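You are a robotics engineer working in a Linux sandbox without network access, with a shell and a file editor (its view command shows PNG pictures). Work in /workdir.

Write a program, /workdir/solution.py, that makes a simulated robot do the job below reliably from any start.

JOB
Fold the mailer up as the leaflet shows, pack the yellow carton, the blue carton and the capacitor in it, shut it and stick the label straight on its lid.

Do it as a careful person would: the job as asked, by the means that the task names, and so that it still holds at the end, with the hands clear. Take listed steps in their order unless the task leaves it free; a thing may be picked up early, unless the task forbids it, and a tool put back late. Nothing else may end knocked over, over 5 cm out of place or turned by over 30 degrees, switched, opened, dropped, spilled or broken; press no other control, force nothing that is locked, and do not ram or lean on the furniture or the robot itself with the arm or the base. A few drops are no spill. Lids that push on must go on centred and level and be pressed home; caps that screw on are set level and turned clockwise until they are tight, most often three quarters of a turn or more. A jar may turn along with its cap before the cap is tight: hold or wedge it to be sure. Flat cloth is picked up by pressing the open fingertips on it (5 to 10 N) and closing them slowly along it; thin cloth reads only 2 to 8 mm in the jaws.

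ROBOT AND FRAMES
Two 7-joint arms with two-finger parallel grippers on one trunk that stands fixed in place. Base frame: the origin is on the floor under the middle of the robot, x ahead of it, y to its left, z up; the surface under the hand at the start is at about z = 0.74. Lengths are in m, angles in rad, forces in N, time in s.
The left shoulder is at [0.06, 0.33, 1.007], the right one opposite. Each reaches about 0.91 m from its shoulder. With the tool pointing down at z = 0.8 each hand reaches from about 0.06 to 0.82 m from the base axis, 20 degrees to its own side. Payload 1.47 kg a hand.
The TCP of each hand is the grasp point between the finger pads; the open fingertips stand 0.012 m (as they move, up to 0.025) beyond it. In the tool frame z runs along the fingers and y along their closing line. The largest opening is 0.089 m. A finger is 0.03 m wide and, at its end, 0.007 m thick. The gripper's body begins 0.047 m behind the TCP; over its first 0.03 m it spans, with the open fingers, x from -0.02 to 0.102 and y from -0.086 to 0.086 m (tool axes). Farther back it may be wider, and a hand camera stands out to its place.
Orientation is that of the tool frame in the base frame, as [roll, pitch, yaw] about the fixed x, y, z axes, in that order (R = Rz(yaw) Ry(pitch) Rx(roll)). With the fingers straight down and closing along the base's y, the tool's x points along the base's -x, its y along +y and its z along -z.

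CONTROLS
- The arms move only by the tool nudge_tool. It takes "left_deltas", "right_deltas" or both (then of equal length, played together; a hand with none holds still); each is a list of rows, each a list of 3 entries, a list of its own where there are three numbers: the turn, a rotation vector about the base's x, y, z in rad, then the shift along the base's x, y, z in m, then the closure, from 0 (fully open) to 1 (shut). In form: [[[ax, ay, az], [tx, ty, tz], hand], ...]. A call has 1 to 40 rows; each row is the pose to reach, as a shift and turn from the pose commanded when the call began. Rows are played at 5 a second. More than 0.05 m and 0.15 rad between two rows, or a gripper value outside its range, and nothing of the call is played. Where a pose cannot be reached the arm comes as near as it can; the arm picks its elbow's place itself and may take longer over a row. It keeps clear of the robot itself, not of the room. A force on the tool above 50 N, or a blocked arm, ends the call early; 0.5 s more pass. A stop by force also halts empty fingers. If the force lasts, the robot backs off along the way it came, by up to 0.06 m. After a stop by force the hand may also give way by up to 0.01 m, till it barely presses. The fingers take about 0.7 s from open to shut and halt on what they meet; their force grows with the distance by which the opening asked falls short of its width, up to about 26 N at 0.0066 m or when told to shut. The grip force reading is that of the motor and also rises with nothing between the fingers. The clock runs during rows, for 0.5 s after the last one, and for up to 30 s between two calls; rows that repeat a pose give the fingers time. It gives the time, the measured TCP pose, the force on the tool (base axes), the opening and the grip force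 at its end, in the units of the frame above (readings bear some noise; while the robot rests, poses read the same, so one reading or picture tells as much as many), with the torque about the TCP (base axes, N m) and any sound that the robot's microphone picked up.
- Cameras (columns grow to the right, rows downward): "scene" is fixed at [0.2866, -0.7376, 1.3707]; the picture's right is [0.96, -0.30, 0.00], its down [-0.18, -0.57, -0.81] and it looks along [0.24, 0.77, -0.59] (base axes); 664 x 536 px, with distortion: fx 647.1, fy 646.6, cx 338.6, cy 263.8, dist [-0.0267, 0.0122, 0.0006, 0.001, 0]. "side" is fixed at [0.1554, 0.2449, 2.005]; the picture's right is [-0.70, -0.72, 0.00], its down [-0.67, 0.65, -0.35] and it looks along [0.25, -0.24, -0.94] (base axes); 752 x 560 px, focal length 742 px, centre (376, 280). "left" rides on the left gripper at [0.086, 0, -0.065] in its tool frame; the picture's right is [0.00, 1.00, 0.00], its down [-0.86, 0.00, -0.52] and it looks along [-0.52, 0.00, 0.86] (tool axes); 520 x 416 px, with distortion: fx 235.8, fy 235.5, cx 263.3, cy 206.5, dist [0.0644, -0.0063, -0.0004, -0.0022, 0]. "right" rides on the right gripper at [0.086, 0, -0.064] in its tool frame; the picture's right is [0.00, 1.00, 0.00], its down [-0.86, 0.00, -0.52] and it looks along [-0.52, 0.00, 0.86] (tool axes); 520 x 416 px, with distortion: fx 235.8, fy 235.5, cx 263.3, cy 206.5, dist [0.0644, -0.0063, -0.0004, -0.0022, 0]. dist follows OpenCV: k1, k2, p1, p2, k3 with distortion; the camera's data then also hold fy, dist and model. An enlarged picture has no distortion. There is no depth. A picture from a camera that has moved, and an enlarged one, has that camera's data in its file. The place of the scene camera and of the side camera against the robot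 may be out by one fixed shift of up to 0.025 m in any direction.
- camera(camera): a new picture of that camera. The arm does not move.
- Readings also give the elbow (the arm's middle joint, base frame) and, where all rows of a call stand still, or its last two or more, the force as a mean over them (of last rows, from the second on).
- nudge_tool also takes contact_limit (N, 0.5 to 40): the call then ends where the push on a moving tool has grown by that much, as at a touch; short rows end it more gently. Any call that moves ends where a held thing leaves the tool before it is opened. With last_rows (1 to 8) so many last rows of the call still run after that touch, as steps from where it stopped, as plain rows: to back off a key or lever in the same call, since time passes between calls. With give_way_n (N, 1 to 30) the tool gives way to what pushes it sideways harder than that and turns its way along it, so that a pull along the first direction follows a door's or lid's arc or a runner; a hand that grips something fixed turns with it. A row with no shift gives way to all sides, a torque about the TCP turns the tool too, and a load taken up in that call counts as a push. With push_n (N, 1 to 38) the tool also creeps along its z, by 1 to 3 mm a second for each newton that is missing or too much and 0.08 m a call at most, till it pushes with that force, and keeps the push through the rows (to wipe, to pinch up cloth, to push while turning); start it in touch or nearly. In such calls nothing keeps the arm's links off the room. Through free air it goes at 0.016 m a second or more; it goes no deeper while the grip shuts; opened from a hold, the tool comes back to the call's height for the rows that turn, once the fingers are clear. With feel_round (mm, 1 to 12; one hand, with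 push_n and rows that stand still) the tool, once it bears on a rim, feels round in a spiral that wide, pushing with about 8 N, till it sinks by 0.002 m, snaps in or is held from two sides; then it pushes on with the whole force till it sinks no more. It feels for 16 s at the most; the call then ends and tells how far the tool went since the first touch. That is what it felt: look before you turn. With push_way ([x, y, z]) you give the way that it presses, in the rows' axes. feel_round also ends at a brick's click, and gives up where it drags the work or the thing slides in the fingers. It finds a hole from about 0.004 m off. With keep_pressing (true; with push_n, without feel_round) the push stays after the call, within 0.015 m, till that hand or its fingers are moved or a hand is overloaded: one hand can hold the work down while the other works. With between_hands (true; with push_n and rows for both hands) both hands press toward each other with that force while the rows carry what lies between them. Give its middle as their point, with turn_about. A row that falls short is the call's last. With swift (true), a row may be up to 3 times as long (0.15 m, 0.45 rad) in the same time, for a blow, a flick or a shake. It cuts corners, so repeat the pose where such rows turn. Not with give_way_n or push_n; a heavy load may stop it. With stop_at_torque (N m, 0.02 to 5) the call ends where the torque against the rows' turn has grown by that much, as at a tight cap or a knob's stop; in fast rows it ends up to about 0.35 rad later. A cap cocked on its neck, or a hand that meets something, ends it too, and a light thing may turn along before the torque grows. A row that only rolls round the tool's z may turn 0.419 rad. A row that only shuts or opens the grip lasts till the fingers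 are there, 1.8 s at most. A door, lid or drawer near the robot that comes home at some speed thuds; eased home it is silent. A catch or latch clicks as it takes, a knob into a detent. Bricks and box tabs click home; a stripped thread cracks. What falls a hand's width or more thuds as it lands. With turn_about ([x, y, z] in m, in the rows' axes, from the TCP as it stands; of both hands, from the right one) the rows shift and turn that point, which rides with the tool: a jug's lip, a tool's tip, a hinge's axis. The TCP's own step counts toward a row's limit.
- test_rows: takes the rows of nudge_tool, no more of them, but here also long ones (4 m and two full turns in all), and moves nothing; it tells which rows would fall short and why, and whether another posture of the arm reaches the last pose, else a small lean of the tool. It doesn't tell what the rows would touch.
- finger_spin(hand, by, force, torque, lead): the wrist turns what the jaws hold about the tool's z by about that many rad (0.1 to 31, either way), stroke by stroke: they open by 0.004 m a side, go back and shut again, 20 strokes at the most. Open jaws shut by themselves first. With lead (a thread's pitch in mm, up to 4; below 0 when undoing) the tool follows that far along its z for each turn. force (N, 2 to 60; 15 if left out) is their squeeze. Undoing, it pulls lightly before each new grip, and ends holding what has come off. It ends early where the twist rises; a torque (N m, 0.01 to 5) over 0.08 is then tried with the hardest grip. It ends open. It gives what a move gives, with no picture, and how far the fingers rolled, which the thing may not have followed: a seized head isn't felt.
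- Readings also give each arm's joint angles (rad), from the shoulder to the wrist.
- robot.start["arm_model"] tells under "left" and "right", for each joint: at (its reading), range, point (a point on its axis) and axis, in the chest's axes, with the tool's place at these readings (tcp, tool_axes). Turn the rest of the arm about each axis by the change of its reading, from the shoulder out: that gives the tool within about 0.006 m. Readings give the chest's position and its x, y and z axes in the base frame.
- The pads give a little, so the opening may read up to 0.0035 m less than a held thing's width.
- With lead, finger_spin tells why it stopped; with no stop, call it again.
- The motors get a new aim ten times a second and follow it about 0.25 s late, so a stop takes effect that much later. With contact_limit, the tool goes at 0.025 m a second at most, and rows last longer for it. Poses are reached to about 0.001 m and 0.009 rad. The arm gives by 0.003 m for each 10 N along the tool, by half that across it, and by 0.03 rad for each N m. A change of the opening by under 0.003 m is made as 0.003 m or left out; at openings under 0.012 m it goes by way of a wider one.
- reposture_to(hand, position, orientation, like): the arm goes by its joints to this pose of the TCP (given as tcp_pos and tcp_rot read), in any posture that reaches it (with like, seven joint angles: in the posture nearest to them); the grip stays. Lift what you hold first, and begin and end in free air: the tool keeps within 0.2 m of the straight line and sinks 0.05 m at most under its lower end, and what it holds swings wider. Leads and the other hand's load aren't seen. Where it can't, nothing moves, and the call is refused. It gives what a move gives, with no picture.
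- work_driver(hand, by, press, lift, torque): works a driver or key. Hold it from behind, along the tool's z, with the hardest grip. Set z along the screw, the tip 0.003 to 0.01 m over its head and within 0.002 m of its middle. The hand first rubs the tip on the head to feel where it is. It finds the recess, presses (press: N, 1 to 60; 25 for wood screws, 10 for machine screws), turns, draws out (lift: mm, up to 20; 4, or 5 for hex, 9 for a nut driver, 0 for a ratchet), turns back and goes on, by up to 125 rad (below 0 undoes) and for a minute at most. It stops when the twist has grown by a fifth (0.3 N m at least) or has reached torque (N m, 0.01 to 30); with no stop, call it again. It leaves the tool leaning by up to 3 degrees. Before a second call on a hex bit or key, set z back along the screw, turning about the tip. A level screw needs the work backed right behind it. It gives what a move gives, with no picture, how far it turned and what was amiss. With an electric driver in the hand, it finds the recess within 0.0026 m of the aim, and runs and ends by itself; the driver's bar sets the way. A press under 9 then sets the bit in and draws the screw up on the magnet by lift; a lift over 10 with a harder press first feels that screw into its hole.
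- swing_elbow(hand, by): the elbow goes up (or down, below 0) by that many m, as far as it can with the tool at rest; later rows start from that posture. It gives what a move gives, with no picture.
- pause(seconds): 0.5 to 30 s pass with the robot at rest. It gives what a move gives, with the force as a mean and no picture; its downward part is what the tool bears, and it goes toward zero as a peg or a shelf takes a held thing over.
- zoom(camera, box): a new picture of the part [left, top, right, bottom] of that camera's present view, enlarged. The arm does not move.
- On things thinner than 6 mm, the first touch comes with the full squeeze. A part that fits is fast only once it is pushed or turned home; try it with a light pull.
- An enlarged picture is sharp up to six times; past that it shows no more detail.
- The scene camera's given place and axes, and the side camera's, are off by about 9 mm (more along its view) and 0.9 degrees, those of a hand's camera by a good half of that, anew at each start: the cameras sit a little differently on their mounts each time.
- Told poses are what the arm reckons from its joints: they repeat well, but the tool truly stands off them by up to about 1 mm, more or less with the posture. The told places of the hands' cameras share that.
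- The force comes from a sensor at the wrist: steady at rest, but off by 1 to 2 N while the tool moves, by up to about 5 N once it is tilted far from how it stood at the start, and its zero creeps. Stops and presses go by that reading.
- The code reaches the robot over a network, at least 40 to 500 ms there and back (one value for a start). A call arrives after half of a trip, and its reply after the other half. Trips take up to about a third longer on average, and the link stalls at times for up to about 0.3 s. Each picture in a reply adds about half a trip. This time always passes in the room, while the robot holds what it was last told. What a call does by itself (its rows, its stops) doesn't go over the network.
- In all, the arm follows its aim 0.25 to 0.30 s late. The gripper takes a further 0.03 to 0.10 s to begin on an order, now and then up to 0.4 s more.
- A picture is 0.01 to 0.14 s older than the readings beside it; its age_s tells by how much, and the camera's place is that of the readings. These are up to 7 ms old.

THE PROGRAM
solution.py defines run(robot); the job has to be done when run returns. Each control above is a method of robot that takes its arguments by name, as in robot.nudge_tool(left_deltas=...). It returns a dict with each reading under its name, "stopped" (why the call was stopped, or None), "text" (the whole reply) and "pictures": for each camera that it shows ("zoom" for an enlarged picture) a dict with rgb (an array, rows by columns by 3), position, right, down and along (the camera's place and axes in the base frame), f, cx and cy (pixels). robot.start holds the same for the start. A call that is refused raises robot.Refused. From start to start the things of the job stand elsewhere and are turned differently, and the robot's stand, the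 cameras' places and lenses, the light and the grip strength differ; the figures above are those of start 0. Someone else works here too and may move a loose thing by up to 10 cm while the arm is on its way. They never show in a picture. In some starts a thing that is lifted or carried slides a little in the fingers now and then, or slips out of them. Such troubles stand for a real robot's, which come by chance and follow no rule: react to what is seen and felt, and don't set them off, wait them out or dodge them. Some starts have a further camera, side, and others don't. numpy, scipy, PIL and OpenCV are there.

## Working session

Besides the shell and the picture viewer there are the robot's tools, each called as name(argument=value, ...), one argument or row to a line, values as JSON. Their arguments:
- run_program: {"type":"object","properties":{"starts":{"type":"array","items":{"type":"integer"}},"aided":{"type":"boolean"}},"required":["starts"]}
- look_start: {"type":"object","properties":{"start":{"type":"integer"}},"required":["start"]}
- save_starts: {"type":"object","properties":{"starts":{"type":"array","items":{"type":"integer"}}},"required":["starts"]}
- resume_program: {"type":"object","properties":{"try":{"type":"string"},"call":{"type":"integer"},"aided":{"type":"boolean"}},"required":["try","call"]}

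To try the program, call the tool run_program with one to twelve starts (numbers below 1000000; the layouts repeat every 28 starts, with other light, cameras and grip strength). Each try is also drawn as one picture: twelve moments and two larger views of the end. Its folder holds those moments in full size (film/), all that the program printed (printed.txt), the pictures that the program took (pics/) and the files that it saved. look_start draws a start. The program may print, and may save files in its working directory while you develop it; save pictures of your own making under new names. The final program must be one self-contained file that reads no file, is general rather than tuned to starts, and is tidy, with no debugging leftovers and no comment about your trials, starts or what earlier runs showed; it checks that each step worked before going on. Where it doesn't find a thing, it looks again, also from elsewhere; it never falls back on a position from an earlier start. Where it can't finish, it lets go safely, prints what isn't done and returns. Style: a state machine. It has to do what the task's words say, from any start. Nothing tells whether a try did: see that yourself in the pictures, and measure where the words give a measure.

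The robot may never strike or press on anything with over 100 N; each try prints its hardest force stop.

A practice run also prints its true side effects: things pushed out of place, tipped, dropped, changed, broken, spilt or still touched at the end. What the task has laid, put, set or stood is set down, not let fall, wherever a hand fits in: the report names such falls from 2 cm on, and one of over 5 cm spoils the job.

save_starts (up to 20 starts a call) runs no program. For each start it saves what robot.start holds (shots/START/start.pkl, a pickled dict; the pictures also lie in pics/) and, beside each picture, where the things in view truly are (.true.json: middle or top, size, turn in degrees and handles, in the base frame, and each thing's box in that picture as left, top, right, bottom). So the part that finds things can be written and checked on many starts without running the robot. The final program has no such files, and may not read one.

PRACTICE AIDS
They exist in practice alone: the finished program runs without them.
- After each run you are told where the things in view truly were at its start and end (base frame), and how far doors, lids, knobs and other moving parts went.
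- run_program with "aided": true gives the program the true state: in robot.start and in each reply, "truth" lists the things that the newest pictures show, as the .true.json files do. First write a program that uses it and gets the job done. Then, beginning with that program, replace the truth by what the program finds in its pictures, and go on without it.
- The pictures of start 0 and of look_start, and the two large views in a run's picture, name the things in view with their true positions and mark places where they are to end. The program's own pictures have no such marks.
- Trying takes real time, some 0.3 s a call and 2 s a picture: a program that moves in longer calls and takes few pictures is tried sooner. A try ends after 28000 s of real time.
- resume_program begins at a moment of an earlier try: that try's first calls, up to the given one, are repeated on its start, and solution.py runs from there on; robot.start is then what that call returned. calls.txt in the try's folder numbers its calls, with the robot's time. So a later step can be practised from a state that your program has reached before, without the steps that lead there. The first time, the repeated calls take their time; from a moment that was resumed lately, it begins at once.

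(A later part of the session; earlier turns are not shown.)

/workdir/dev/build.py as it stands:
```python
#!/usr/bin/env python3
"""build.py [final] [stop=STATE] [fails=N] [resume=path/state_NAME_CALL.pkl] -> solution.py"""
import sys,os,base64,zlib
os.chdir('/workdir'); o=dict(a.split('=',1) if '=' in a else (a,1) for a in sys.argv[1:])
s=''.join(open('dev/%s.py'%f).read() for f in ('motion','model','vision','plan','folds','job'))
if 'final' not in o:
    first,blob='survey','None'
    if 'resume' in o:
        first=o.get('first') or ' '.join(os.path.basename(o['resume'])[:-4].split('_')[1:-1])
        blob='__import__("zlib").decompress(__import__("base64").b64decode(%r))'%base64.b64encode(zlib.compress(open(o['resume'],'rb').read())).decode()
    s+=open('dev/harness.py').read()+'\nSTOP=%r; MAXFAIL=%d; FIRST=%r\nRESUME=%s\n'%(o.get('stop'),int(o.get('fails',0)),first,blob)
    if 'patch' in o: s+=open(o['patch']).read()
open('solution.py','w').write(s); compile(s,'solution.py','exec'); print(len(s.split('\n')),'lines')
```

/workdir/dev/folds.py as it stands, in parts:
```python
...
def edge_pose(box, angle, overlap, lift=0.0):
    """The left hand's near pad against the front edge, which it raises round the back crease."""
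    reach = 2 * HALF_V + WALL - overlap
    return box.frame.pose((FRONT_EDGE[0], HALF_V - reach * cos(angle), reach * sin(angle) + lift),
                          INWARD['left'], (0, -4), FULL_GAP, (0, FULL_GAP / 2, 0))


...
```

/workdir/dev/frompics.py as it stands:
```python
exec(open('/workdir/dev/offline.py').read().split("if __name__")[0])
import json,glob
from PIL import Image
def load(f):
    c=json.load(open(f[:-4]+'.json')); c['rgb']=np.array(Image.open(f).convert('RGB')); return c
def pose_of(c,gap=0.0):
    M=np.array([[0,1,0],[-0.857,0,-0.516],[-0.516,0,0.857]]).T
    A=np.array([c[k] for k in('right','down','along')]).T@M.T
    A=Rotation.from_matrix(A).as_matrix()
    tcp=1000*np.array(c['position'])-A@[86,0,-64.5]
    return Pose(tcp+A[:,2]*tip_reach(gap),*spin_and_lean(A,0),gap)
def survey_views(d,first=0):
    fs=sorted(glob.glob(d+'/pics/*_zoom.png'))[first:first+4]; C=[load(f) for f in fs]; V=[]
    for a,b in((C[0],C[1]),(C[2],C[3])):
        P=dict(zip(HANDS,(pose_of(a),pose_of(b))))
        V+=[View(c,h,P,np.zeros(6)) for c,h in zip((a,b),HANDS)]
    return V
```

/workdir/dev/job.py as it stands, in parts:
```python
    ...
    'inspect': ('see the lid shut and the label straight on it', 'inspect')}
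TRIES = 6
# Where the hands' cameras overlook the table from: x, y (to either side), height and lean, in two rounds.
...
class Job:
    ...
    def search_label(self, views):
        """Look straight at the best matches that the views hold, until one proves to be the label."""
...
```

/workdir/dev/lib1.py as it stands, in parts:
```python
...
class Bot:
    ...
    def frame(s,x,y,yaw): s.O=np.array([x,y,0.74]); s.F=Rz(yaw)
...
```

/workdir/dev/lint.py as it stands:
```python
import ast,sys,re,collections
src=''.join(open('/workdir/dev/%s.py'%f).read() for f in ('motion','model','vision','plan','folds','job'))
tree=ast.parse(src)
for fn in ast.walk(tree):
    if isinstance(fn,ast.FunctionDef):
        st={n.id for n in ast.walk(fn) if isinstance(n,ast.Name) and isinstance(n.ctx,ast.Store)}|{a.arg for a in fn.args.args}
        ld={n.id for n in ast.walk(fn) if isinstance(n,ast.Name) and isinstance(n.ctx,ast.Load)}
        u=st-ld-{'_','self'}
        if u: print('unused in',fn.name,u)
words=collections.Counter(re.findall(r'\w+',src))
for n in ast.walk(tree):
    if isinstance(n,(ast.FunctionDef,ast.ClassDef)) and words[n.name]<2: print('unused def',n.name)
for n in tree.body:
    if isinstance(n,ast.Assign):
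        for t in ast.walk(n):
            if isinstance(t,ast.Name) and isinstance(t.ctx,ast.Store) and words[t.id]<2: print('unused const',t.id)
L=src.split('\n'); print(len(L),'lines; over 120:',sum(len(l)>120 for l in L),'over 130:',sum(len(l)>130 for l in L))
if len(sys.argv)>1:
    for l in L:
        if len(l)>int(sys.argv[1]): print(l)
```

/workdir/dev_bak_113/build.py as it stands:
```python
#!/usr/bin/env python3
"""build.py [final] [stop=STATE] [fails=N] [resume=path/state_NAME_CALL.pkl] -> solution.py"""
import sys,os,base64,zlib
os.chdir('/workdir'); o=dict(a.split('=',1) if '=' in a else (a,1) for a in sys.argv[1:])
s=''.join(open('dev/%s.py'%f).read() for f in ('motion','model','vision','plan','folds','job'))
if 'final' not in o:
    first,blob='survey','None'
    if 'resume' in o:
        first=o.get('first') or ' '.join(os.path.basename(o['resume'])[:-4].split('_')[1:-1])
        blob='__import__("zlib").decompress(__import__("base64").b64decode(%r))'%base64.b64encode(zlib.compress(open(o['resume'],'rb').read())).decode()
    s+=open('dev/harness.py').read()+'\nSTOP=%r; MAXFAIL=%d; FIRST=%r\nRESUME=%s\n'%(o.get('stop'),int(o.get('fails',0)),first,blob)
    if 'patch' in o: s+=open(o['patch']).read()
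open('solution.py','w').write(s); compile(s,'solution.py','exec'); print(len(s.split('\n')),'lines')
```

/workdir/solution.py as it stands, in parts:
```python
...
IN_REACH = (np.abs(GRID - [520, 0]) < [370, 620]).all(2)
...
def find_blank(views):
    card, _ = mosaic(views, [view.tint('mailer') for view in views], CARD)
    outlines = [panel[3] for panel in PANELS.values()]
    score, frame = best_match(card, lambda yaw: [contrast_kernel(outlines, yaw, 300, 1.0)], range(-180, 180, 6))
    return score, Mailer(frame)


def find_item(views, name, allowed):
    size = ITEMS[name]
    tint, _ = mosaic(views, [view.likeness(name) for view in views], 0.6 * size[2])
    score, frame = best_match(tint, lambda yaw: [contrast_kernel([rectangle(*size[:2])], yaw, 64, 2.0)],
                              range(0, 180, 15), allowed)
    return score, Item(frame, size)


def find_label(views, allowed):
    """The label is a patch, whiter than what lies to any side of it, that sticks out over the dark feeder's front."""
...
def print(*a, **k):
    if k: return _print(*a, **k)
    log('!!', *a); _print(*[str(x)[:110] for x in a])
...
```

View /workdir/v/a200.png

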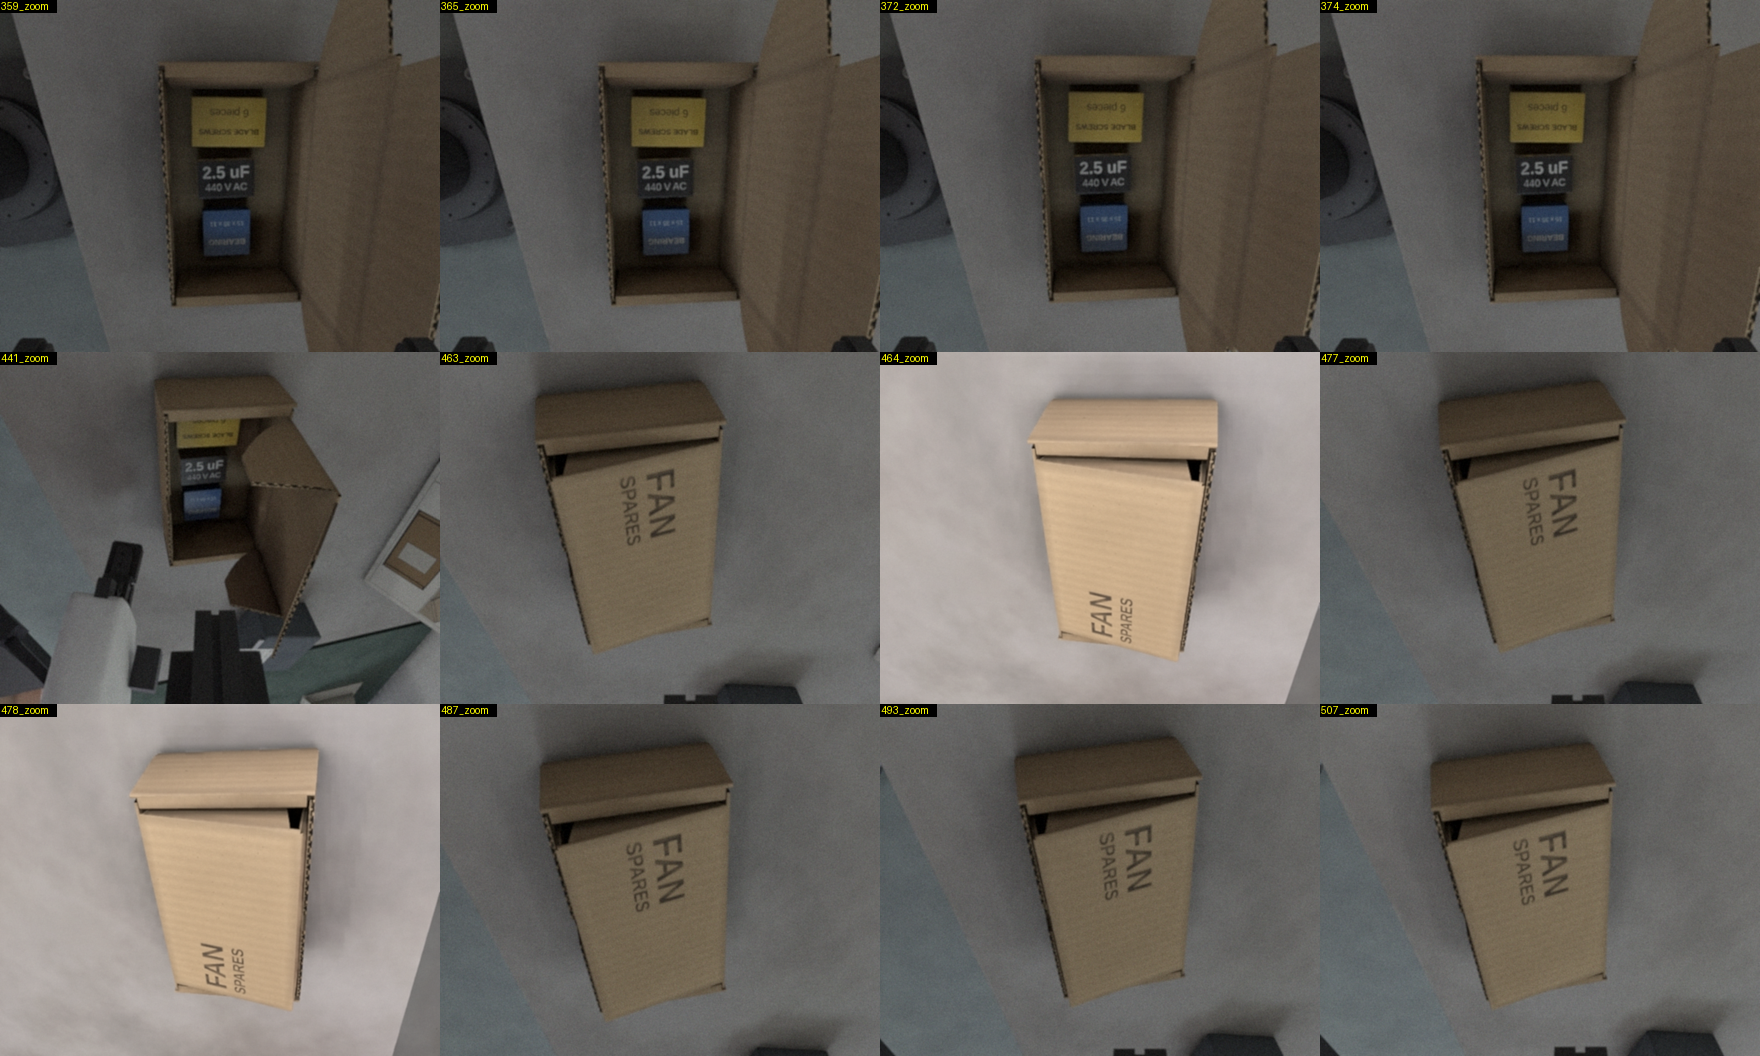

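```bash
cd /workdir && for f in runs/{078,081,086,112}_start*/log.txt; do n=$(grep -a -c -E "^  [.*] [0-9]+ t[0-9]+ shut_lid" $f); if [ $n -gt 2 ]; then echo "## $f"; grep -a -E "^  [.*] [0-9]+ t[0-9]+ shut_lid|!! shut" $f | sed -E 's/ J\[[^]]*\]//g; s/the push on the//; s/left hand//' | cut -c1-215; fi; done | head -70; echo; grep -a -h -E "^  [.*] [0-9]+ t[0-9]+ shut_lid" runs/112_start18[0-3]/log.txt | sed -E 's/ J\[[^]]*\]//g' | cut -c1-215
```

```text
## runs/086_start124/log.txt
  * 404 t959 shut_lid l [-38.1,-63.4,67.8] [0.2,-0.9,3.2] g89.6 | tuck=100 lid=78 M [-3,-8.9,7.2] stopped in row 5 (): the force on the tool changed by as much as was asked; the commanded pose now lies on the row's 
  * 405 t962 shut_lid l [-37.5,-60.1,66.6] [-1.7,8,25.5] g89.2 | M [-3,-8.9,7.2] stopped in row 6 (): the force on the tool changed by as much as was asked; the commanded pose now lies on the row's line, as far alon
  . 406 t965 shut_lid l [-38.1,-59.4,64.4] [-1.3,8.4,26.3] g88.7 | M [-3,-8.9,7.2] 
  . 407 t966 shut_lid l [-38.4,-72.2,168.2] [0.4,-0.6,-0.6] g88.7 | M [-4.7,-14.6,8.2] 
!! shut: the lid does not stay shut
  . 417 t983 shut_lid r [229.9,-81.6,260.1] [-0.3,-0.6,-0.2] g0.0 | M [-1,1.6,-0.5] 
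  . 419 t987 shut_lid l [-37.7,-66.4,85.9] [0.6,-0.8,-0.1] g88.7 | M [-1,1.6,-0.5] 
  * 420 t989 shut_lid l [-38.3,-63.2,70.8] [0.5,-1.1,2.7] g89.6 | M [-1,1.6,-0.5] stopped in row 5 (): the force on the tool changed by as much as was asked; the commanded pose now lies on the row's line, as far alo
  * 421 t992 shut_lid l [-37.5,-60.1,68.6] [0.5,-1.5,3.9] g89.2 | stopped in row 5 (): the force on the tool changed by as much as was asked; the commanded pose now lies on the row's line, as far along as th
  . 422 t995 shut_lid l [-37.6,-57.9,65.7] [-2.8,10.7,30.5] g88.4 | 
  . 423 t996 shut_lid l [-38.1,-72,168.6] [0.6,-1,-0.5] g88.7 | M [-1.7,-7.5,1.5] 
!! shut: the lid does not stay shut
  . 431 t1007 shut_lid r [229,-79.4,259.9] [-0.3,-0.3,0] g0.0 | 
  . 433 t1011 shut_lid l [-38.2,-66.8,86.7] [0.3,-0.7,0.2] g88.7 | 
  . 434 t1014 shut_lid l [-38.5,-67.5,54.7] [-1.2,2.4,11.9] g89.9 | tuck=88 lid=92 
  . 435 t1015 shut_lid l [-38.7,-72.3,168.6] [0.6,-0.8,-0.4] g88.7 | 
## runs/086_start130/log.txt
  * 417 t973 shut_lid l [-37.9,-63.6,67.9] [-0.9,0.2,3.7] g89.9 | tuck=100 lid=78 M [-5.2,-9.7,6.6] stopped in row 4 (): the force on the tool changed by as much as was asked; the commanded pose now lies on the row'
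  * 418 t976 shut_lid l [-37.6,-61.5,66.5] [-1.4,-0.9,3.4] g89.3 | M [-5.2,-9.7,6.6] stopped in row 5 (): the force on the tool changed by as much as was asked; the commanded pose now lies on the row's line, as far 
  . 419 t978 shut_lid l [-38,-58.9,63.9] [-3.4,8.6,25.2] g88.7 | M [-5.3,-9.6,7.6] 
  . 420 t980 shut_lid l [-38.9,-71.3,167.7] [-0.4,0.3,-0.5] g88.7 | M [-6,-15.6,7.6] 
!! shut: the lid does not stay shut
  . 430 t997 shut_lid r [233.6,-84.8,260.4] [-0.7,0.6,0] g0.0 | M [-0.6,2.7,-0.5] 
  . 432 t1001 shut_lid l [-38.2,-65.5,86.6] [-0.5,-0,-0.1] g88.7 | M [-0.6,2.7,-0.5] 
  * 433 t1003 shut_lid l [-37.6,-62.7,71.2] [-0.3,0.1,3] g89.9 | M [-0.6,2.7,0.5] stopped in row 5 (): the force on the tool changed by as much as was asked; the commanded pose now lies on the row's line, as far alo
  * 434 t1005 shut_lid l [-37.7,-61.3,69.8] [-0.4,-0.1,2.9] g89.6 | M [-0.6,2.7,0.5] stopped in row 5 (): the force on the tool changed by as much as was asked; the commanded pose now lies on the row's line, as far 
  . 435 t1008 shut_lid l [-36.9,-57.6,65.5] [-4.7,11.2,30.9] g88.7 | M [-0.8,1.7,0.5] 
  . 436 t1010 shut_lid l [-38.1,-71.8,168.9] [-0.5,0,-0.2] g88.7 | M [-1.6,-7.5,0.5] 
!! shut: the lid does not stay shut
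  . 444 t1020 shut_lid r [233.2,-77.7,260.6] [-0.8,0.5,0] g0.0 | M [-1.1,3,-0.4] 
  . 446 t1024 shut_lid l [-37.6,-66.5,88] [-0.8,0.4,0] g88.7 | M [-1.1,3,-0.4] 
  . 447 t1027 shut_lid l [-37.5,-67.7,54.5] [-1.9,3.1,12.1] g89.9 | tuck=88 lid=92 M [-1.1,3,-0.4] 
  . 448 t1029 shut_lid l [-37.9,-72.1,167.9] [-0.7,0.1,-0.5] g88.7 | M [-1,3,0.6] 

  . 405 t1055 shut_lid l [-37.3,-66.7,55.4] [-1.6,4.1,11.1] g89.9 | tuck=88 lid=91 B=91 M [-6.6,-7,7.2] 
  . 406 t1057 shut_lid l [-38.3,-71.6,169.7] [0.1,0.6,-0.9] g88.3 | M [-6.9,-8,7.2] 
  . 370 t859 shut_lid l [-38,-67.3,54.3] [-1.6,3.3,11.4] g90.0 | tuck=88 lid=91 B=91 M [-0.7,-5,2.2] 
  . 371 t860 shut_lid l [-38.3,-71.5,169] [-0.2,0.2,0.4] g88.8 | M [-0.8,-6,2.2] 
  . 400 t913 shut_lid l [-37.9,-66.5,55.2] [-1,3,12] g90.1 | tuck=88 lid=91 B=91 M [-2.6,-7.6,2.9] 
  . 401 t914 shut_lid l [-38.7,-71.3,168.9] [-0.1,-0.4,-1.2] g88.7 | M [-3.9,-9.4,2.9] 
  . 410 t1006 shut_lid l [-38.1,-67.6,55.4] [-1.9,4,9.5] g89.9 | tuck=88 lid=91 B=91 M [-3.9,-5.7,2.6] 
  . 411 t1008 shut_lid l [-38.8,-71.1,170.3] [-0.4,0.7,-0.4] g88.8 | M [-3.9,-5.7,2.6] 
```

```bash
cd /workdir && sed -i 's/^TRIES = 6/TRIES = 9/' dev/job.py && python3 dev/build.py final && python3 dev/lint.py 120; cp solution.py final_114.py; cat > /tmp/t5.py <<'E'
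import pickle,sys,glob
exec(open('/workdir/dev/frompics.py').read())
V=survey_views('/workdir/runs/113_start197')
print([round(float(s),2) for s,_ in (find_label(V,IN_REACH),find_blank(V),find_item(V,'blue carton',IN_REACH),find_item(V,'yellow carton',IN_REACH))])
j=Job.__new__(Job); seen=[]
j.sees_label=lambda:(seen.append(j.label.frame.origin.round()),len(seen)==3)[1]
j.search_label(V); print(seen)
E
python3 /tmp/t5.py; python3 -m pyflakes solution.py 2>&1 | head
```

```text
2131 lines
2131 lines; over 120: 0 over 130: 0
[0.57, 0.92, 0.83, 0.89]
[array([ 696., -240.,  816.]), array([ 444., -304.,  816.]), array([836., 296., 816.])]
python3.13: No module named pyflakes
```

run_program(
  starts=[225,228,204,205,206,207,208,209,210,211,212,213],
)

```text
start 225: the program ran to its end; ended at 981 s after 436 calls; force stops 0; side effects: none; picture: runs/114_start225/film.png
truly, at the start (base frame, m): mailer middle [0.518, 0.069, 0.741], turned -98.0 degrees; yellow carton middle [0.786, 0.303, 0.749], turned 27.0 degrees; mailer inside top [0.522, 0.068, 0.743], turned -98.0 degrees; blue carton middle [0.709, 0.259, 0.748], turned 84.0 degrees; capacitor middle [0.509, 0.395, 0.749], turned 121.0 degrees; label middle [0.694, -0.235, 0.816], turned -69.0 degrees; mailer right front ear middle [0.425, -0.025, 0.741], turned to -0.0 degrees (shut 90.0, open 0.0); mailer right inner wall middle [0.494, -0.11, 0.741], turned to -0.0 degrees (shut 90.0, open 0.0); mailer right wall top middle [0.498, -0.078, 0.741], turned to -0.0 degrees (shut 90.0, open 0.0); mailer right outer wall middle [0.503, -0.046, 0.741], turned to -0.0 degrees (shut 90.0, open 0.0); mailer front wall middle [0.438, 0.079, 0.741], turned to -0.0 degrees (shut 90.0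, open 0.0); mailer right back ear middle [0.583, -0.046, 0.741], turned to 0.0 degrees (shut 90.0, open 0.0); mailer back wall middle [0.599, 0.058, 0.741], turned to -0.0 degrees (shut 90.0, open 0.0); mailer left front ear middle [0.454, 0.183, 0.741], turned to -0.0 degrees (shut 90.0, open 0.0); mailer right lid wing middle [0.664, -0.048, 0.741], turned to 0.0 degrees (shut 90.0, open 0.0); folded blue t-shirt middle [0.67, 0.733, 0.769], turned -89.0 degrees
truly, at the end (base frame, m): mailer middle [0.518, 0.004, 0.741], turned -89.0 degrees; yellow carton middle [0.515, 0.052, 0.752], turned 0.0 degrees; mailer inside top [0.522, 0.004, 0.743], turned -89.0 degrees; blue carton middle [0.514, -0.042, 0.751], turned 1.0 degrees; capacitor middle [0.516, 0.005, 0.752], turned 1.0 degrees; label middle [0.52, -0.014, 0.8], turned -89.0 degrees; mailer left wall top middle [0.517, 0.087, 0.8], turned to 91.7 degrees (shut 90.0, open 0.0); mailer right wall top middle [0.519, -0.079, 0.8], turned to 92.8 degrees (shut 90.0, open 0.0); mailer left front ear middle [0.488, 0.086, 0.77], turned to 89.4 degrees (shut 90.0, open 0.0); mailer right front ear middle [0.49, -0.079, 0.77], turned to 89.4 degrees (shut 90.0, open 0.0); mailer left outer wall middle [0.517, 0.09, 0.771], turned to 89.5 degrees (shut 90.0, open 0.0); mailer left lid wing middle [0.519, 0.077, 0.777], turned to 93.2 degrees (shut 90.0, open 0.0); mailer left inner wall middle [0.517, 0.083, 0.772], turned to 87.6 degrees (shut 90.0, open 0.0); mailer right outer wall middle [0.519, -0.082, 0.771], turned to 89.5 degrees (shut 90.0, open 0.0); mailer right lid wing middle [0.52, -0.069, 0.777], turned to 95.1 degrees (shut 90.0, open 0.0); mailer right inner wall middle [0.519, -0.075, 0.772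], turned to 86.5 degrees (shut 90.0, open 0.0)
truly, parts that move: mailer right front ear turns from 90 (shut) to 0 (open) degrees: -0 at the start, -6.5 to 145 on the way, 89.4 at the end; mailer right inner wall turns from 90 (shut) to 0 (open) degrees: -0 at the start, -0 to 108.5 on the way, 86.5 at the end; mailer right wall top turns from 90 (shut) to 0 (open) degrees: -0 at the start, -1 to 99.5 on the way, 92.8 at the end; mailer right outer wall turns from 90 (shut) to 0 (open) degrees: -0 at the start, -0 to 90.4 on the way, 89.5 at the end; mailer front wall turns from 90 (shut) to 0 (open) degrees: -0 at the start, -0 to 139.3 on the way, 89.3 at the end; mailer right back ear turns from 90 (shut) to 0 (open) degrees: 0 at the start, -20 to 151.2 on the way, 89.5 at the end; mailer back wall turns from 90 (shut) to 0 (open) degrees: -0 at the start, -0 to 145.1 on the way, 91.2 at the end; mailer left front ear turns from 90 (shut) to 0 (open) degrees: -0 at the start, -6.5 to 148.7 on the way, 89.4 at the end
blue: stopped in row 9 (left hand): the held thing left the tool; the commanded pose is now the measured one
The mailer is folded, packed, shut and labelled.

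start 228: the program ran to its end; ended at 1052 s after 432 calls; force stops 0; side effects: none; picture: runs/114_start228/film.png
truly, at the start (base frame, m): mailer middle [0.482, -0.072, 0.741], turned -84.0 degrees; yellow carton middle [0.628, 0.151, 0.749], turned -52.0 degrees; mailer inside top [0.486, -0.072, 0.743], turned -84.0 degrees; blue carton middle [0.532, 0.151, 0.748], turned -159.0 degrees; capacitor middle [0.59, 0.232, 0.749], turned 19.0 degrees; label middle [0.542, -0.372, 0.816], turned -115.0 degrees; mailer right front ear middle [0.413, -0.185, 0.741], turned to -0.0 degrees (shut 90.0, open 0.0); mailer right outer wall middle [0.493, -0.187, 0.741], turned to -0.0 degrees (shut 90.0, open 0.0); mailer right wall top middle [0.497, -0.22, 0.741], turned to -0.0 degrees (shut 90.0, open 0.0); mailer front wall middle [0.401, -0.081, 0.741], turned to 0.0 degrees (shut 90.0, open 0.0); mailer right inner wall middle [0.5, -0.252, 0.741], turned to -0.0 degrees (shut 90.0, open 0.0); mailer right back ear middle [0.571, -0.169, 0.741], turned to 0.0 degrees (shut 90.0, open 0.0); mailer back wall middle [0.562, -0.064, 0.741], turned to -0.0 degrees (shut 90.0, open 0.0); mailer left front ear middle [0.392, 0.024, 0.741], turned to -0.0 degrees (shut 90.0, open 0.0); mailer left outer wall middle [0.47, 0.043, 0.741], turned to -0.0 degrees (shut 90.0, open 0.0); mailer left inner wall middle [0.463, 0.107, 0.741], turned to -0.0 degrees (shut 90.0, open 0.0)
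truly, at the end (base frame, m): mailer middle [0.502, -0.009, 0.741], turned -92.0 degrees; yellow carton middle [0.495, 0.033, 0.752], turned 179.0 degrees; mailer inside top [0.506, -0.009, 0.743], turned -92.0 degrees; blue carton middle [0.489, -0.061, 0.751], turned 178.0 degrees; capacitor middle [0.495, -0.013, 0.752], turned -2.0 degrees; label middle [0.502, -0.029, 0.8], turned -93.0 degrees; mailer left wall top middle [0.505, 0.073, 0.8], turned to 91.8 degrees (shut 90.0, open 0.0); mailer right wall top middle [0.499, -0.092, 0.8], turned to 92.2 degrees (shut 90.0, open 0.0); mailer left front ear middle [0.476, 0.075, 0.77], turned to 89.4 degrees (shut 90.0, open 0.0); mailer left outer wall middle [0.505, 0.077, 0.771], turned to 89.5 degrees (shut 90.0, open 0.0); mailer right front ear middle [0.469, -0.091, 0.77], turned to 89.4 degrees (shut 90.0, open 0.0); mailer left lid wing middle [0.506, 0.064, 0.777], turned to 94.2 degrees (shut 90.0, open 0.0); mailer left inner wall middle [0.505, 0.07, 0.772], turned to 87.5 degrees (shut 90.0, open 0.0); mailer right outer wall middle [0.498, -0.095, 0.771], turned to 89.5 degrees (shut 90.0, open 0.0); mailer right lid wing middle [0.5, -0.083, 0.777], turned to 91.1 degrees (shut 90.0, open 0.0); mailer right inner wall middle [0.499, -0.088, 0.772], turned to 87.1 degrees (shut 90.0, open 0.0)
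truly, parts that move: mailer right front ear turns from 90 (shut) to 0 (open) degrees: -0 at the start, -5.5 to 151.4 on the way, 89.4 at the end; mailer right outer wall turns from 90 (shut) to 0 (open) degrees: -0 at the start, -0 to 90.4 on the way, 89.5 at the end; mailer right wall top turns from 90 (shut) to 0 (open) degrees: -0 at the start, -1 to 98.7 on the way, 92.2 at the end; mailer front wall turns from 90 (shut) to 0 (open) degrees: 0 at the start, 0 to 138.7 on the way, 89.3 at the end; mailer right inner wall turns from 90 (shut) to 0 (open) degrees: -0 at the start, -0 to 109.1 on the way, 87.1 at the end; mailer right back ear turns from 90 (shut) to 0 (open) degrees: 0 at the start, -21.9 to 143 on the way, 89.5 at the end; mailer back wall turns from 90 (shut) to 0 (open) degrees: -0 at the start, -0 to 145.9 on the way, 91.2 at the end; mailer left front ear turns from 90 (shut) to 0 (open) degrees: -0 at the start, -5.5 to 149.1 on the way, 89.4 at the end
The mailer is folded, packed, shut and labelled.

start 204: the program ran to its end; ended at 1075 s after 484 calls; force stops 0; side effects: none; picture: runs/114_start204/film.png
truly, at the start (base frame, m): mailer middle [0.573, 0.042, 0.741], turned -89.0 degrees; yellow carton middle [0.768, 0.21, 0.749], turned -19.0 degrees; mailer inside top [0.577, 0.042, 0.743], turned -89.0 degrees; blue carton middle [0.614, 0.344, 0.748], turned 11.0 degrees; capacitor middle [0.444, 0.249, 0.749], turned -7.0 degrees; label middle [0.608, -0.274, 0.816], turned -84.0 degrees; mailer left front ear middle [0.491, 0.145, 0.741], turned to -0.0 degrees (shut 90.0, open 0.0); mailer right front ear middle [0.496, -0.065, 0.741], turned to -0.0 degrees (shut 90.0, open 0.0); mailer left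 inner wall middle [0.568, 0.222, 0.741], turned to -0.0 degrees (shut 90.0, open 0.0); mailer right wall top middle [0.577, -0.106, 0.741], turned to -0.0 degrees (shut 90.0, open 0.0); mailer left wall top middle [0.569, 0.191, 0.741], turned to -0.0 degrees (shut 90.0, open 0.0); mailer right outer wall middle [0.576, -0.073, 0.741], turned to -0.0 degrees (shut 90.0, open 0.0); mailer right inner wall middle [0.577, -0.138, 0.741], turned to -0.0 degrees (shut 90.0, open 0.0); mailer left outer wall middle [0.57, 0.158, 0.741], turned to -0.0 degrees (shut 90.0, open 0.0); mailer front wall middle [0.492, 0.04, 0.741], turned to 0.0 degrees (shut 90.0, open 0.0); mailer right back ear middle [0.655, -0.061, 0.741], turned to 0.0 degrees (shut 90.0, open 0.0)
truly, at the end (base frame, m): mailer middle [0.462, 0.042, 0.741], turned -82.0 degrees; yellow carton middle [0.456, 0.092, 0.752], turned 6.0 degrees; mailer inside top [0.466, 0.042, 0.743], turned -82.0 degrees; blue carton middle [0.469, 0.001, 0.751], turned -82.0 degrees; capacitor middle [0.462, 0.048, 0.752], turned -172.0 degrees; label middle [0.467, 0.023, 0.8], turned -81.0 degrees; mailer right wall top middle [0.474, -0.04, 0.8], turned to 91.7 degrees (shut 90.0, open 0.0); mailer left wall top middle [0.451, 0.124, 0.8], turned to 91.4 degrees (shut 90.0, open 0.0); mailer right front ear middle [0.445, -0.044, 0.77], turned to 89.4 degrees (shut 90.0, open 0.0); mailer right outer wall middle [0.474, -0.044, 0.771], turned to 89.5 degrees (shut 90.0, open 0.0); mailer right lid wing middle [0.474, -0.03, 0.777], turned to 94.4 degrees (shut 90.0, open 0.0); mailer right inner wall middle [0.473, -0.037, 0.772], turned to 87.6 degrees (shut 90.0, open 0.0); mailer left outer wall middle [0.451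, 0.127, 0.771], turned to 89.5 degrees (shut 90.0, open 0.0); mailer left front ear middle [0.422, 0.119, 0.77], turned to 89.4 degrees (shut 90.0, open 0.0); mailer left lid wing middle [0.454, 0.114, 0.777], turned to 94.2 degrees (shut 90.0, open 0.0); mailer right back ear middle [0.502, -0.036, 0.769], turned to 89.5 degrees (shut 90.0, open 0.0)
truly, parts that move: mailer left front ear turns from 90 (shut) to 0 (open) degrees: -0 at the start, -6.3 to 151.5 on the way, 89.4 at the end; mailer right front ear turns from 90 (shut) to 0 (open) degrees: -0 at the start, -6.3 to 146.8 on the way, 89.4 at the end; mailer left inner wall turns from 90 (shut) to 0 (open) degrees: -0 at the start, -0 to 108.7 on the way, 87.8 at the end; mailer right wall top turns from 90 (shut) to 0 (open) degrees: -0 at the start, -1 to 99.4 on the way, 91.7 at the end; mailer left wall top turns from 90 (shut) to 0 (open) degrees: -0 at the start, -0.2 to 99 on the way, 91.4 at the end; mailer right outer wall turns from 90 (shut) to 0 (open) degrees: -0 at the start, -0 to 90.4 on the way, 89.5 at the end; mailer right inner wall turns from 90 (shut) to 0 (open) degrees: -0 at the start, -0 to 109.4 on the way, 87.6 at the end; mailer left outer wall turns from 90 (shut) to 0 (open) degrees: -0 at the start, -0 to 90.4 on the way, 89.5 at the end
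contents: the yellow carton does not lie well inside
shut: the lid does not stay shut
The mailer is folded, packed, shut and labelled.

start 205: the program ran to its end; ended at 1124 s after 490 calls; force stops 0; side effects: none; picture: runs/114_start205/film.png
truly, at the start (base frame, m): mailer middle [0.7, -0.052, 0.741], turned 112.0 degrees; yellow carton middle [0.7, 0.235, 0.749], turned -172.0 degrees; mailer inside top [0.696, -0.053, 0.743], turned 112.0 degrees; blue carton middle [0.57, 0.194, 0.748], turned -151.0 degrees; capacitor middle [0.757, 0.304, 0.749], turned -167.0 degrees; label middle [0.605, -0.385, 0.816], turned -58.0 degrees; mailer tuck flap middle [0.48, -0.139, 0.741], turned to -0.0 degrees (shut 90.0, open 0.0); mailer lid middle [0.551, -0.111, 0.741], turned to -0.0 degrees (shut 90.0, open 0.0); mailer left lid wing middle [0.586, -0.2, 0.741], turned to 0.0 degrees (shut 90.0, open 0.0); mailer right inner wall middle [0.633, 0.116, 0.741], turned to -0.0 degrees (shut 90.0, open 0.0); mailer right lid wing middle [0.515, -0.022, 0.741], turned to 0.0 degrees (shut 90.0, open 0.0); mailer right wall top middle [0.645, 0.086, 0.741], turned to -0.0 degrees (shut 90.0, open 0.0); mailer back wall middle [0.624, -0.082, 0.741], turned to -0.0 degrees (shut 90.0, open 0.0); mailer left back ear middle [0.665, -0.179, 0.741], turned to 0.0 degrees (shut 90.0, open 0.0); label feeder middle [0.647, -0.359, 0.777], turned -58.0 degrees; mailer right back ear middle [0.587, 0.016, 0.741], turned to 0.0 degrees (shut 90.0, open 0.0)
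truly, at the end (base frame, m): mailer middle [0.585, 0.068, 0.741], turned -90.0 degrees; yellow carton middle [0.584, 0.113, 0.752], turned 2.0 degrees; mailer inside top [0.589, 0.068, 0.743], turned -90.0 degrees; blue carton middle [0.581, 0.022, 0.751], turned 91.0 degrees; capacitor middle [0.582, 0.07, 0.752], turned -179.0 degrees; label middle [0.587, 0.049, 0.8], turned -89.0 degrees; mailer right wall top middle [0.586, -0.015, 0.8], turned to 93.1 degrees (shut 90.0, open 0.0); mailer left wall top middle [0.585, 0.15, 0.801], turned to 86.9 degrees (shut 90.0, open 0.0); mailer right front ear middle [0.556, -0.015, 0.77], turned to 89.4 degrees (shut 90.0, open 0.0); mailer right outer wall middle [0.586, -0.018, 0.771], turned to 89.5 degrees (shut 90.0, open 0.0); mailer left front ear middle [0.555, 0.15, 0.77], turned to 89.4 degrees (shut 90.0, open 0.0); mailer right lid wing middle [0.587, -0.005, 0.777], turned to 94.4 degrees (shut 90.0, open 0.0); mailer right inner wall middle [0.586, -0.011, 0.771], turned to 86.2 degrees (shut 90.0, open 0.0); mailer left outer wall middle [0.585, 0.154, 0.771], turned to 89.5 degrees (shut 90.0, open 0.0); mailer left lid wing middle [0.586, 0.14, 0.777], turned to 95.8 degrees (shut 90.0, open 0.0); mailer left inner wall middle [0.585, 0.147, 0.772], turned to 92.4 degrees (shut 90.0, open 0.0)
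truly, parts that move: mailer tuck flap turns from 90 (shut) to 0 (open) degrees: -0 at the start, -1.7 to 127.4 on the way, 88.1 at the end; mailer lid turns from 90 (shut) to 0 (open) degrees: -0 at the start, -5.8 to 91.5 on the way, 91.5 at the end; mailer left lid wing turns from 90 (shut) to 0 (open) degrees: 0 at the start, -0.1 to 163.8 on the way, 95.8 at the end; mailer right inner wall turns from 90 (shut) to 0 (open) degrees: -0 at the start, -0 to 108.5 on the way, 86.2 at the end; mailer right lid wing turns from 90 (shut) to 0 (open) degrees: 0 at the start, 0 to 161.4 on the way, 94.4 at the end; mailer right wall top turns from 90 (shut) to 0 (open) degrees: -0 at the start, -0.9 to 98.9 on the way, 93.1 at the end; mailer back wall turns from 90 (shut) to 0 (open) degrees: -0 at the start, -0 to 144 on the way, 91.2 at the end; mailer left back ear turns from 90 (shut) to 0 (open) degrees: 0 at the start, -17.2 to 151.8 on the way, 89.5 at the end
The mailer is folded, packed, shut and labelled.

start 206: the program ran to its end; ended at 1354 s after 611 calls; force stops 0; side effects: none; picture: runs/114_start206/film.png
truly, at the start (base frame, m): mailer middle [0.588, -0.036, 0.741], turned -14.0 degrees; yellow carton middle [0.833, 0.113, 0.749], turned 136.0 degrees; mailer inside top [0.589, -0.033, 0.743], turned -14.0 degrees; blue carton middle [0.484, 0.304, 0.748], turned -12.0 degrees; capacitor middle [0.497, 0.22, 0.749], turned -108.0 degrees; label middle [0.681, -0.244, 0.816], turned -105.0 degrees; mailer left lid wing middle [0.533, 0.142, 0.741], turned to 0.0 degrees (shut 90.0, open 0.0); mailer tuck flap middle [0.644, 0.193, 0.741], turned to -0.0 degrees (shut 90.0, open 0.0); mailer left back ear middle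 [0.505, 0.066, 0.741], turned to 0.0 degrees (shut 90.0, open 0.0); mailer lid middle [0.626, 0.119, 0.741], turned to -0.0 degrees (shut 90.0, open 0.0); mailer left front ear middle [0.468, -0.089, 0.741], turned to -0.0 degrees (shut 90.0, open 0.0); mailer back wall middle [0.608, 0.042, 0.741], turned to -0.0 degrees (shut 90.0, open 0.0); mailer front wall middle [0.569, -0.115, 0.741], turned to 0.0 degrees (shut 90.0, open 0.0); mailer left inner wall middle [0.413, 0.006, 0.741], turned to -0.0 degrees (shut 90.0, open 0.0); mailer left wall top middle [0.444, -0.001, 0.741], turned to -0.0 degrees (shut 90.0, open 0.0); mailer left outer wall middle [0.476, -0.009, 0.741], turned to -0.0 degrees (shut 90.0, open 0.0)
truly, at the end (base frame, m): mailer middle [0.532, -0.029, 0.741], turned -90.0 degrees; yellow carton middle [0.532, 0.02, 0.752], turned -1.0 degrees; mailer inside top [0.536, -0.029, 0.743], turned -90.0 degrees; blue carton middle [0.529, -0.074, 0.751], turned -90.0 degrees; capacitor middle [0.531, -0.025, 0.752], turned -180.0 degrees; label middle [0.534, -0.048, 0.8], turned -91.0 degrees; mailer left wall top middle [0.532, 0.054, 0.8], turned to 92.2 degrees (shut 90.0, open 0.0); mailer right wall top middle [0.532, -0.111, 0.8], turned to 91.5 degrees (shut 90.0, open 0.0); mailer left front ear middle [0.503, 0.054, 0.77], turned to 89.4 degrees (shut 90.0, open 0.0); mailer right front ear middle [0.502, -0.111, 0.77], turned to 89.4 degrees (shut 90.0, open 0.0); mailer left outer wall middle [0.532, 0.057, 0.771], turned to 89.5 degrees (shut 90.0, open 0.0); mailer left lid wing middle [0.533, 0.044, 0.777], turned to 95.9 degrees (shut 90.0, open 0.0); mailer left inner wall middle [0.532, 0.05, 0.772], turned to 87.0 degrees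 (shut 90.0, open 0.0); mailer right outer wall middle [0.532, -0.115, 0.771], turned to 89.5 degrees (shut 90.0, open 0.0); mailer right lid wing middle [0.533, -0.101, 0.777], turned to 95.0 degrees (shut 90.0, open 0.0); mailer right inner wall middle [0.532, -0.107, 0.772], turned to 87.8 degrees (shut 90.0, open 0.0)
truly, parts that move: mailer left lid wing turns from 90 (shut) to 0 (open) degrees: 0 at the start, 0 to 163.8 on the way, 95.9 at the end; mailer tuck flap turns from 90 (shut) to 0 (open) degrees: -0 at the start, -1.4 to 127.8 on the way, 88.1 at the end; mailer left back ear turns from 90 (shut) to 0 (open) degrees: 0 at the start, -17 to 149.8 on the way, 89.5 at the end; mailer lid turns from 90 (shut) to 0 (open) degrees: -0 at the start, -7 to 91.5 on the way, 91.5 at the end; mailer left front ear turns from 90 (shut) to 0 (open) degrees: -0 at the start, -6.7 to 142.8 on the way, 89.4 at the end; mailer back wall turns from 90 (shut) to 0 (open) degrees: -0 at the start, -0 to 143.9 on the way, 91.2 at the end; mailer front wall turns from 90 (shut) to 0 (open) degrees: 0 at the start, 0 to 139.6 on the way, 89.3 at the end; mailer left inner wall turns from 90 (shut) to 0 (open) degrees: -0 at the start, -0 to 108.5 on the way, 87 at the end
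yellow: the yellow carton has to be taken anew
inspect: the mailer does not look as it should
inspect: the mailer does not look as it should
inspect: the mailer does not look as it should
inspect: the mailer does not look as it should
inspect: the mailer does not look as it should
inspect: the mailer does not look as it should
inspect: the mailer does not look as it should
inspect: the mailer does not look as it should
inspect: the mailer does not look as it should
Not done: see the lid shut and the label straight on it

start 207: the program ran to its end; ended at 1204 s after 545 calls; force stops 0; side effects: none; picture: runs/114_start207/film.png
truly, at the start (base frame, m): mailer middle [0.597, 0.13, 0.741], turned 152.0 degrees; yellow carton middle [0.561, 0.481, 0.749], turned 149.0 degrees; mailer inside top [0.595, 0.127, 0.743], turned 152.0 degrees; blue carton middle [0.691, 0.353, 0.748], turned 123.0 degrees; capacitor middle [0.52, 0.334, 0.749], turned 99.0 degrees; label middle [0.509, -0.193, 0.816], turned -112.0 degrees; mailer right front ear middle [0.542, 0.25, 0.741], turned to -0.0 degrees (shut 90.0, open 0.0); mailer right inner wall middle [0.438, 0.215, 0.741], turned to -0.0 degrees (shut 90.0, open 0.0); mailer right wall top middle [0.466, 0.2, 0.741], turned to -0.0 degrees (shut 90.0, open 0.0); mailer right lid wing middle [0.437, 0.034, 0.741], turned to 0.0 degrees (shut 90.0, open 0.0); mailer right outer wall middle [0.495, 0.185, 0.741], turned to -0.0 degrees (shut 90.0, open 0.0); mailer tuck flap middle [0.486, -0.078, 0.741], turned to -0.0 degrees (shut 90.0, open 0.0); mailer lid middle [0.521, -0.011, 0.741], turned to -0.0 degrees (shut 90.0, open 0.0); mailer front wall middle [0.635, 0.201, 0.741], turned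 to 0.0 degrees (shut 90.0, open 0.0); mailer right back ear middle [0.467, 0.109, 0.741], turned to 0.0 degrees (shut 90.0, open 0.0); label feeder middle [0.555, -0.212, 0.777], turned -112.0 degrees
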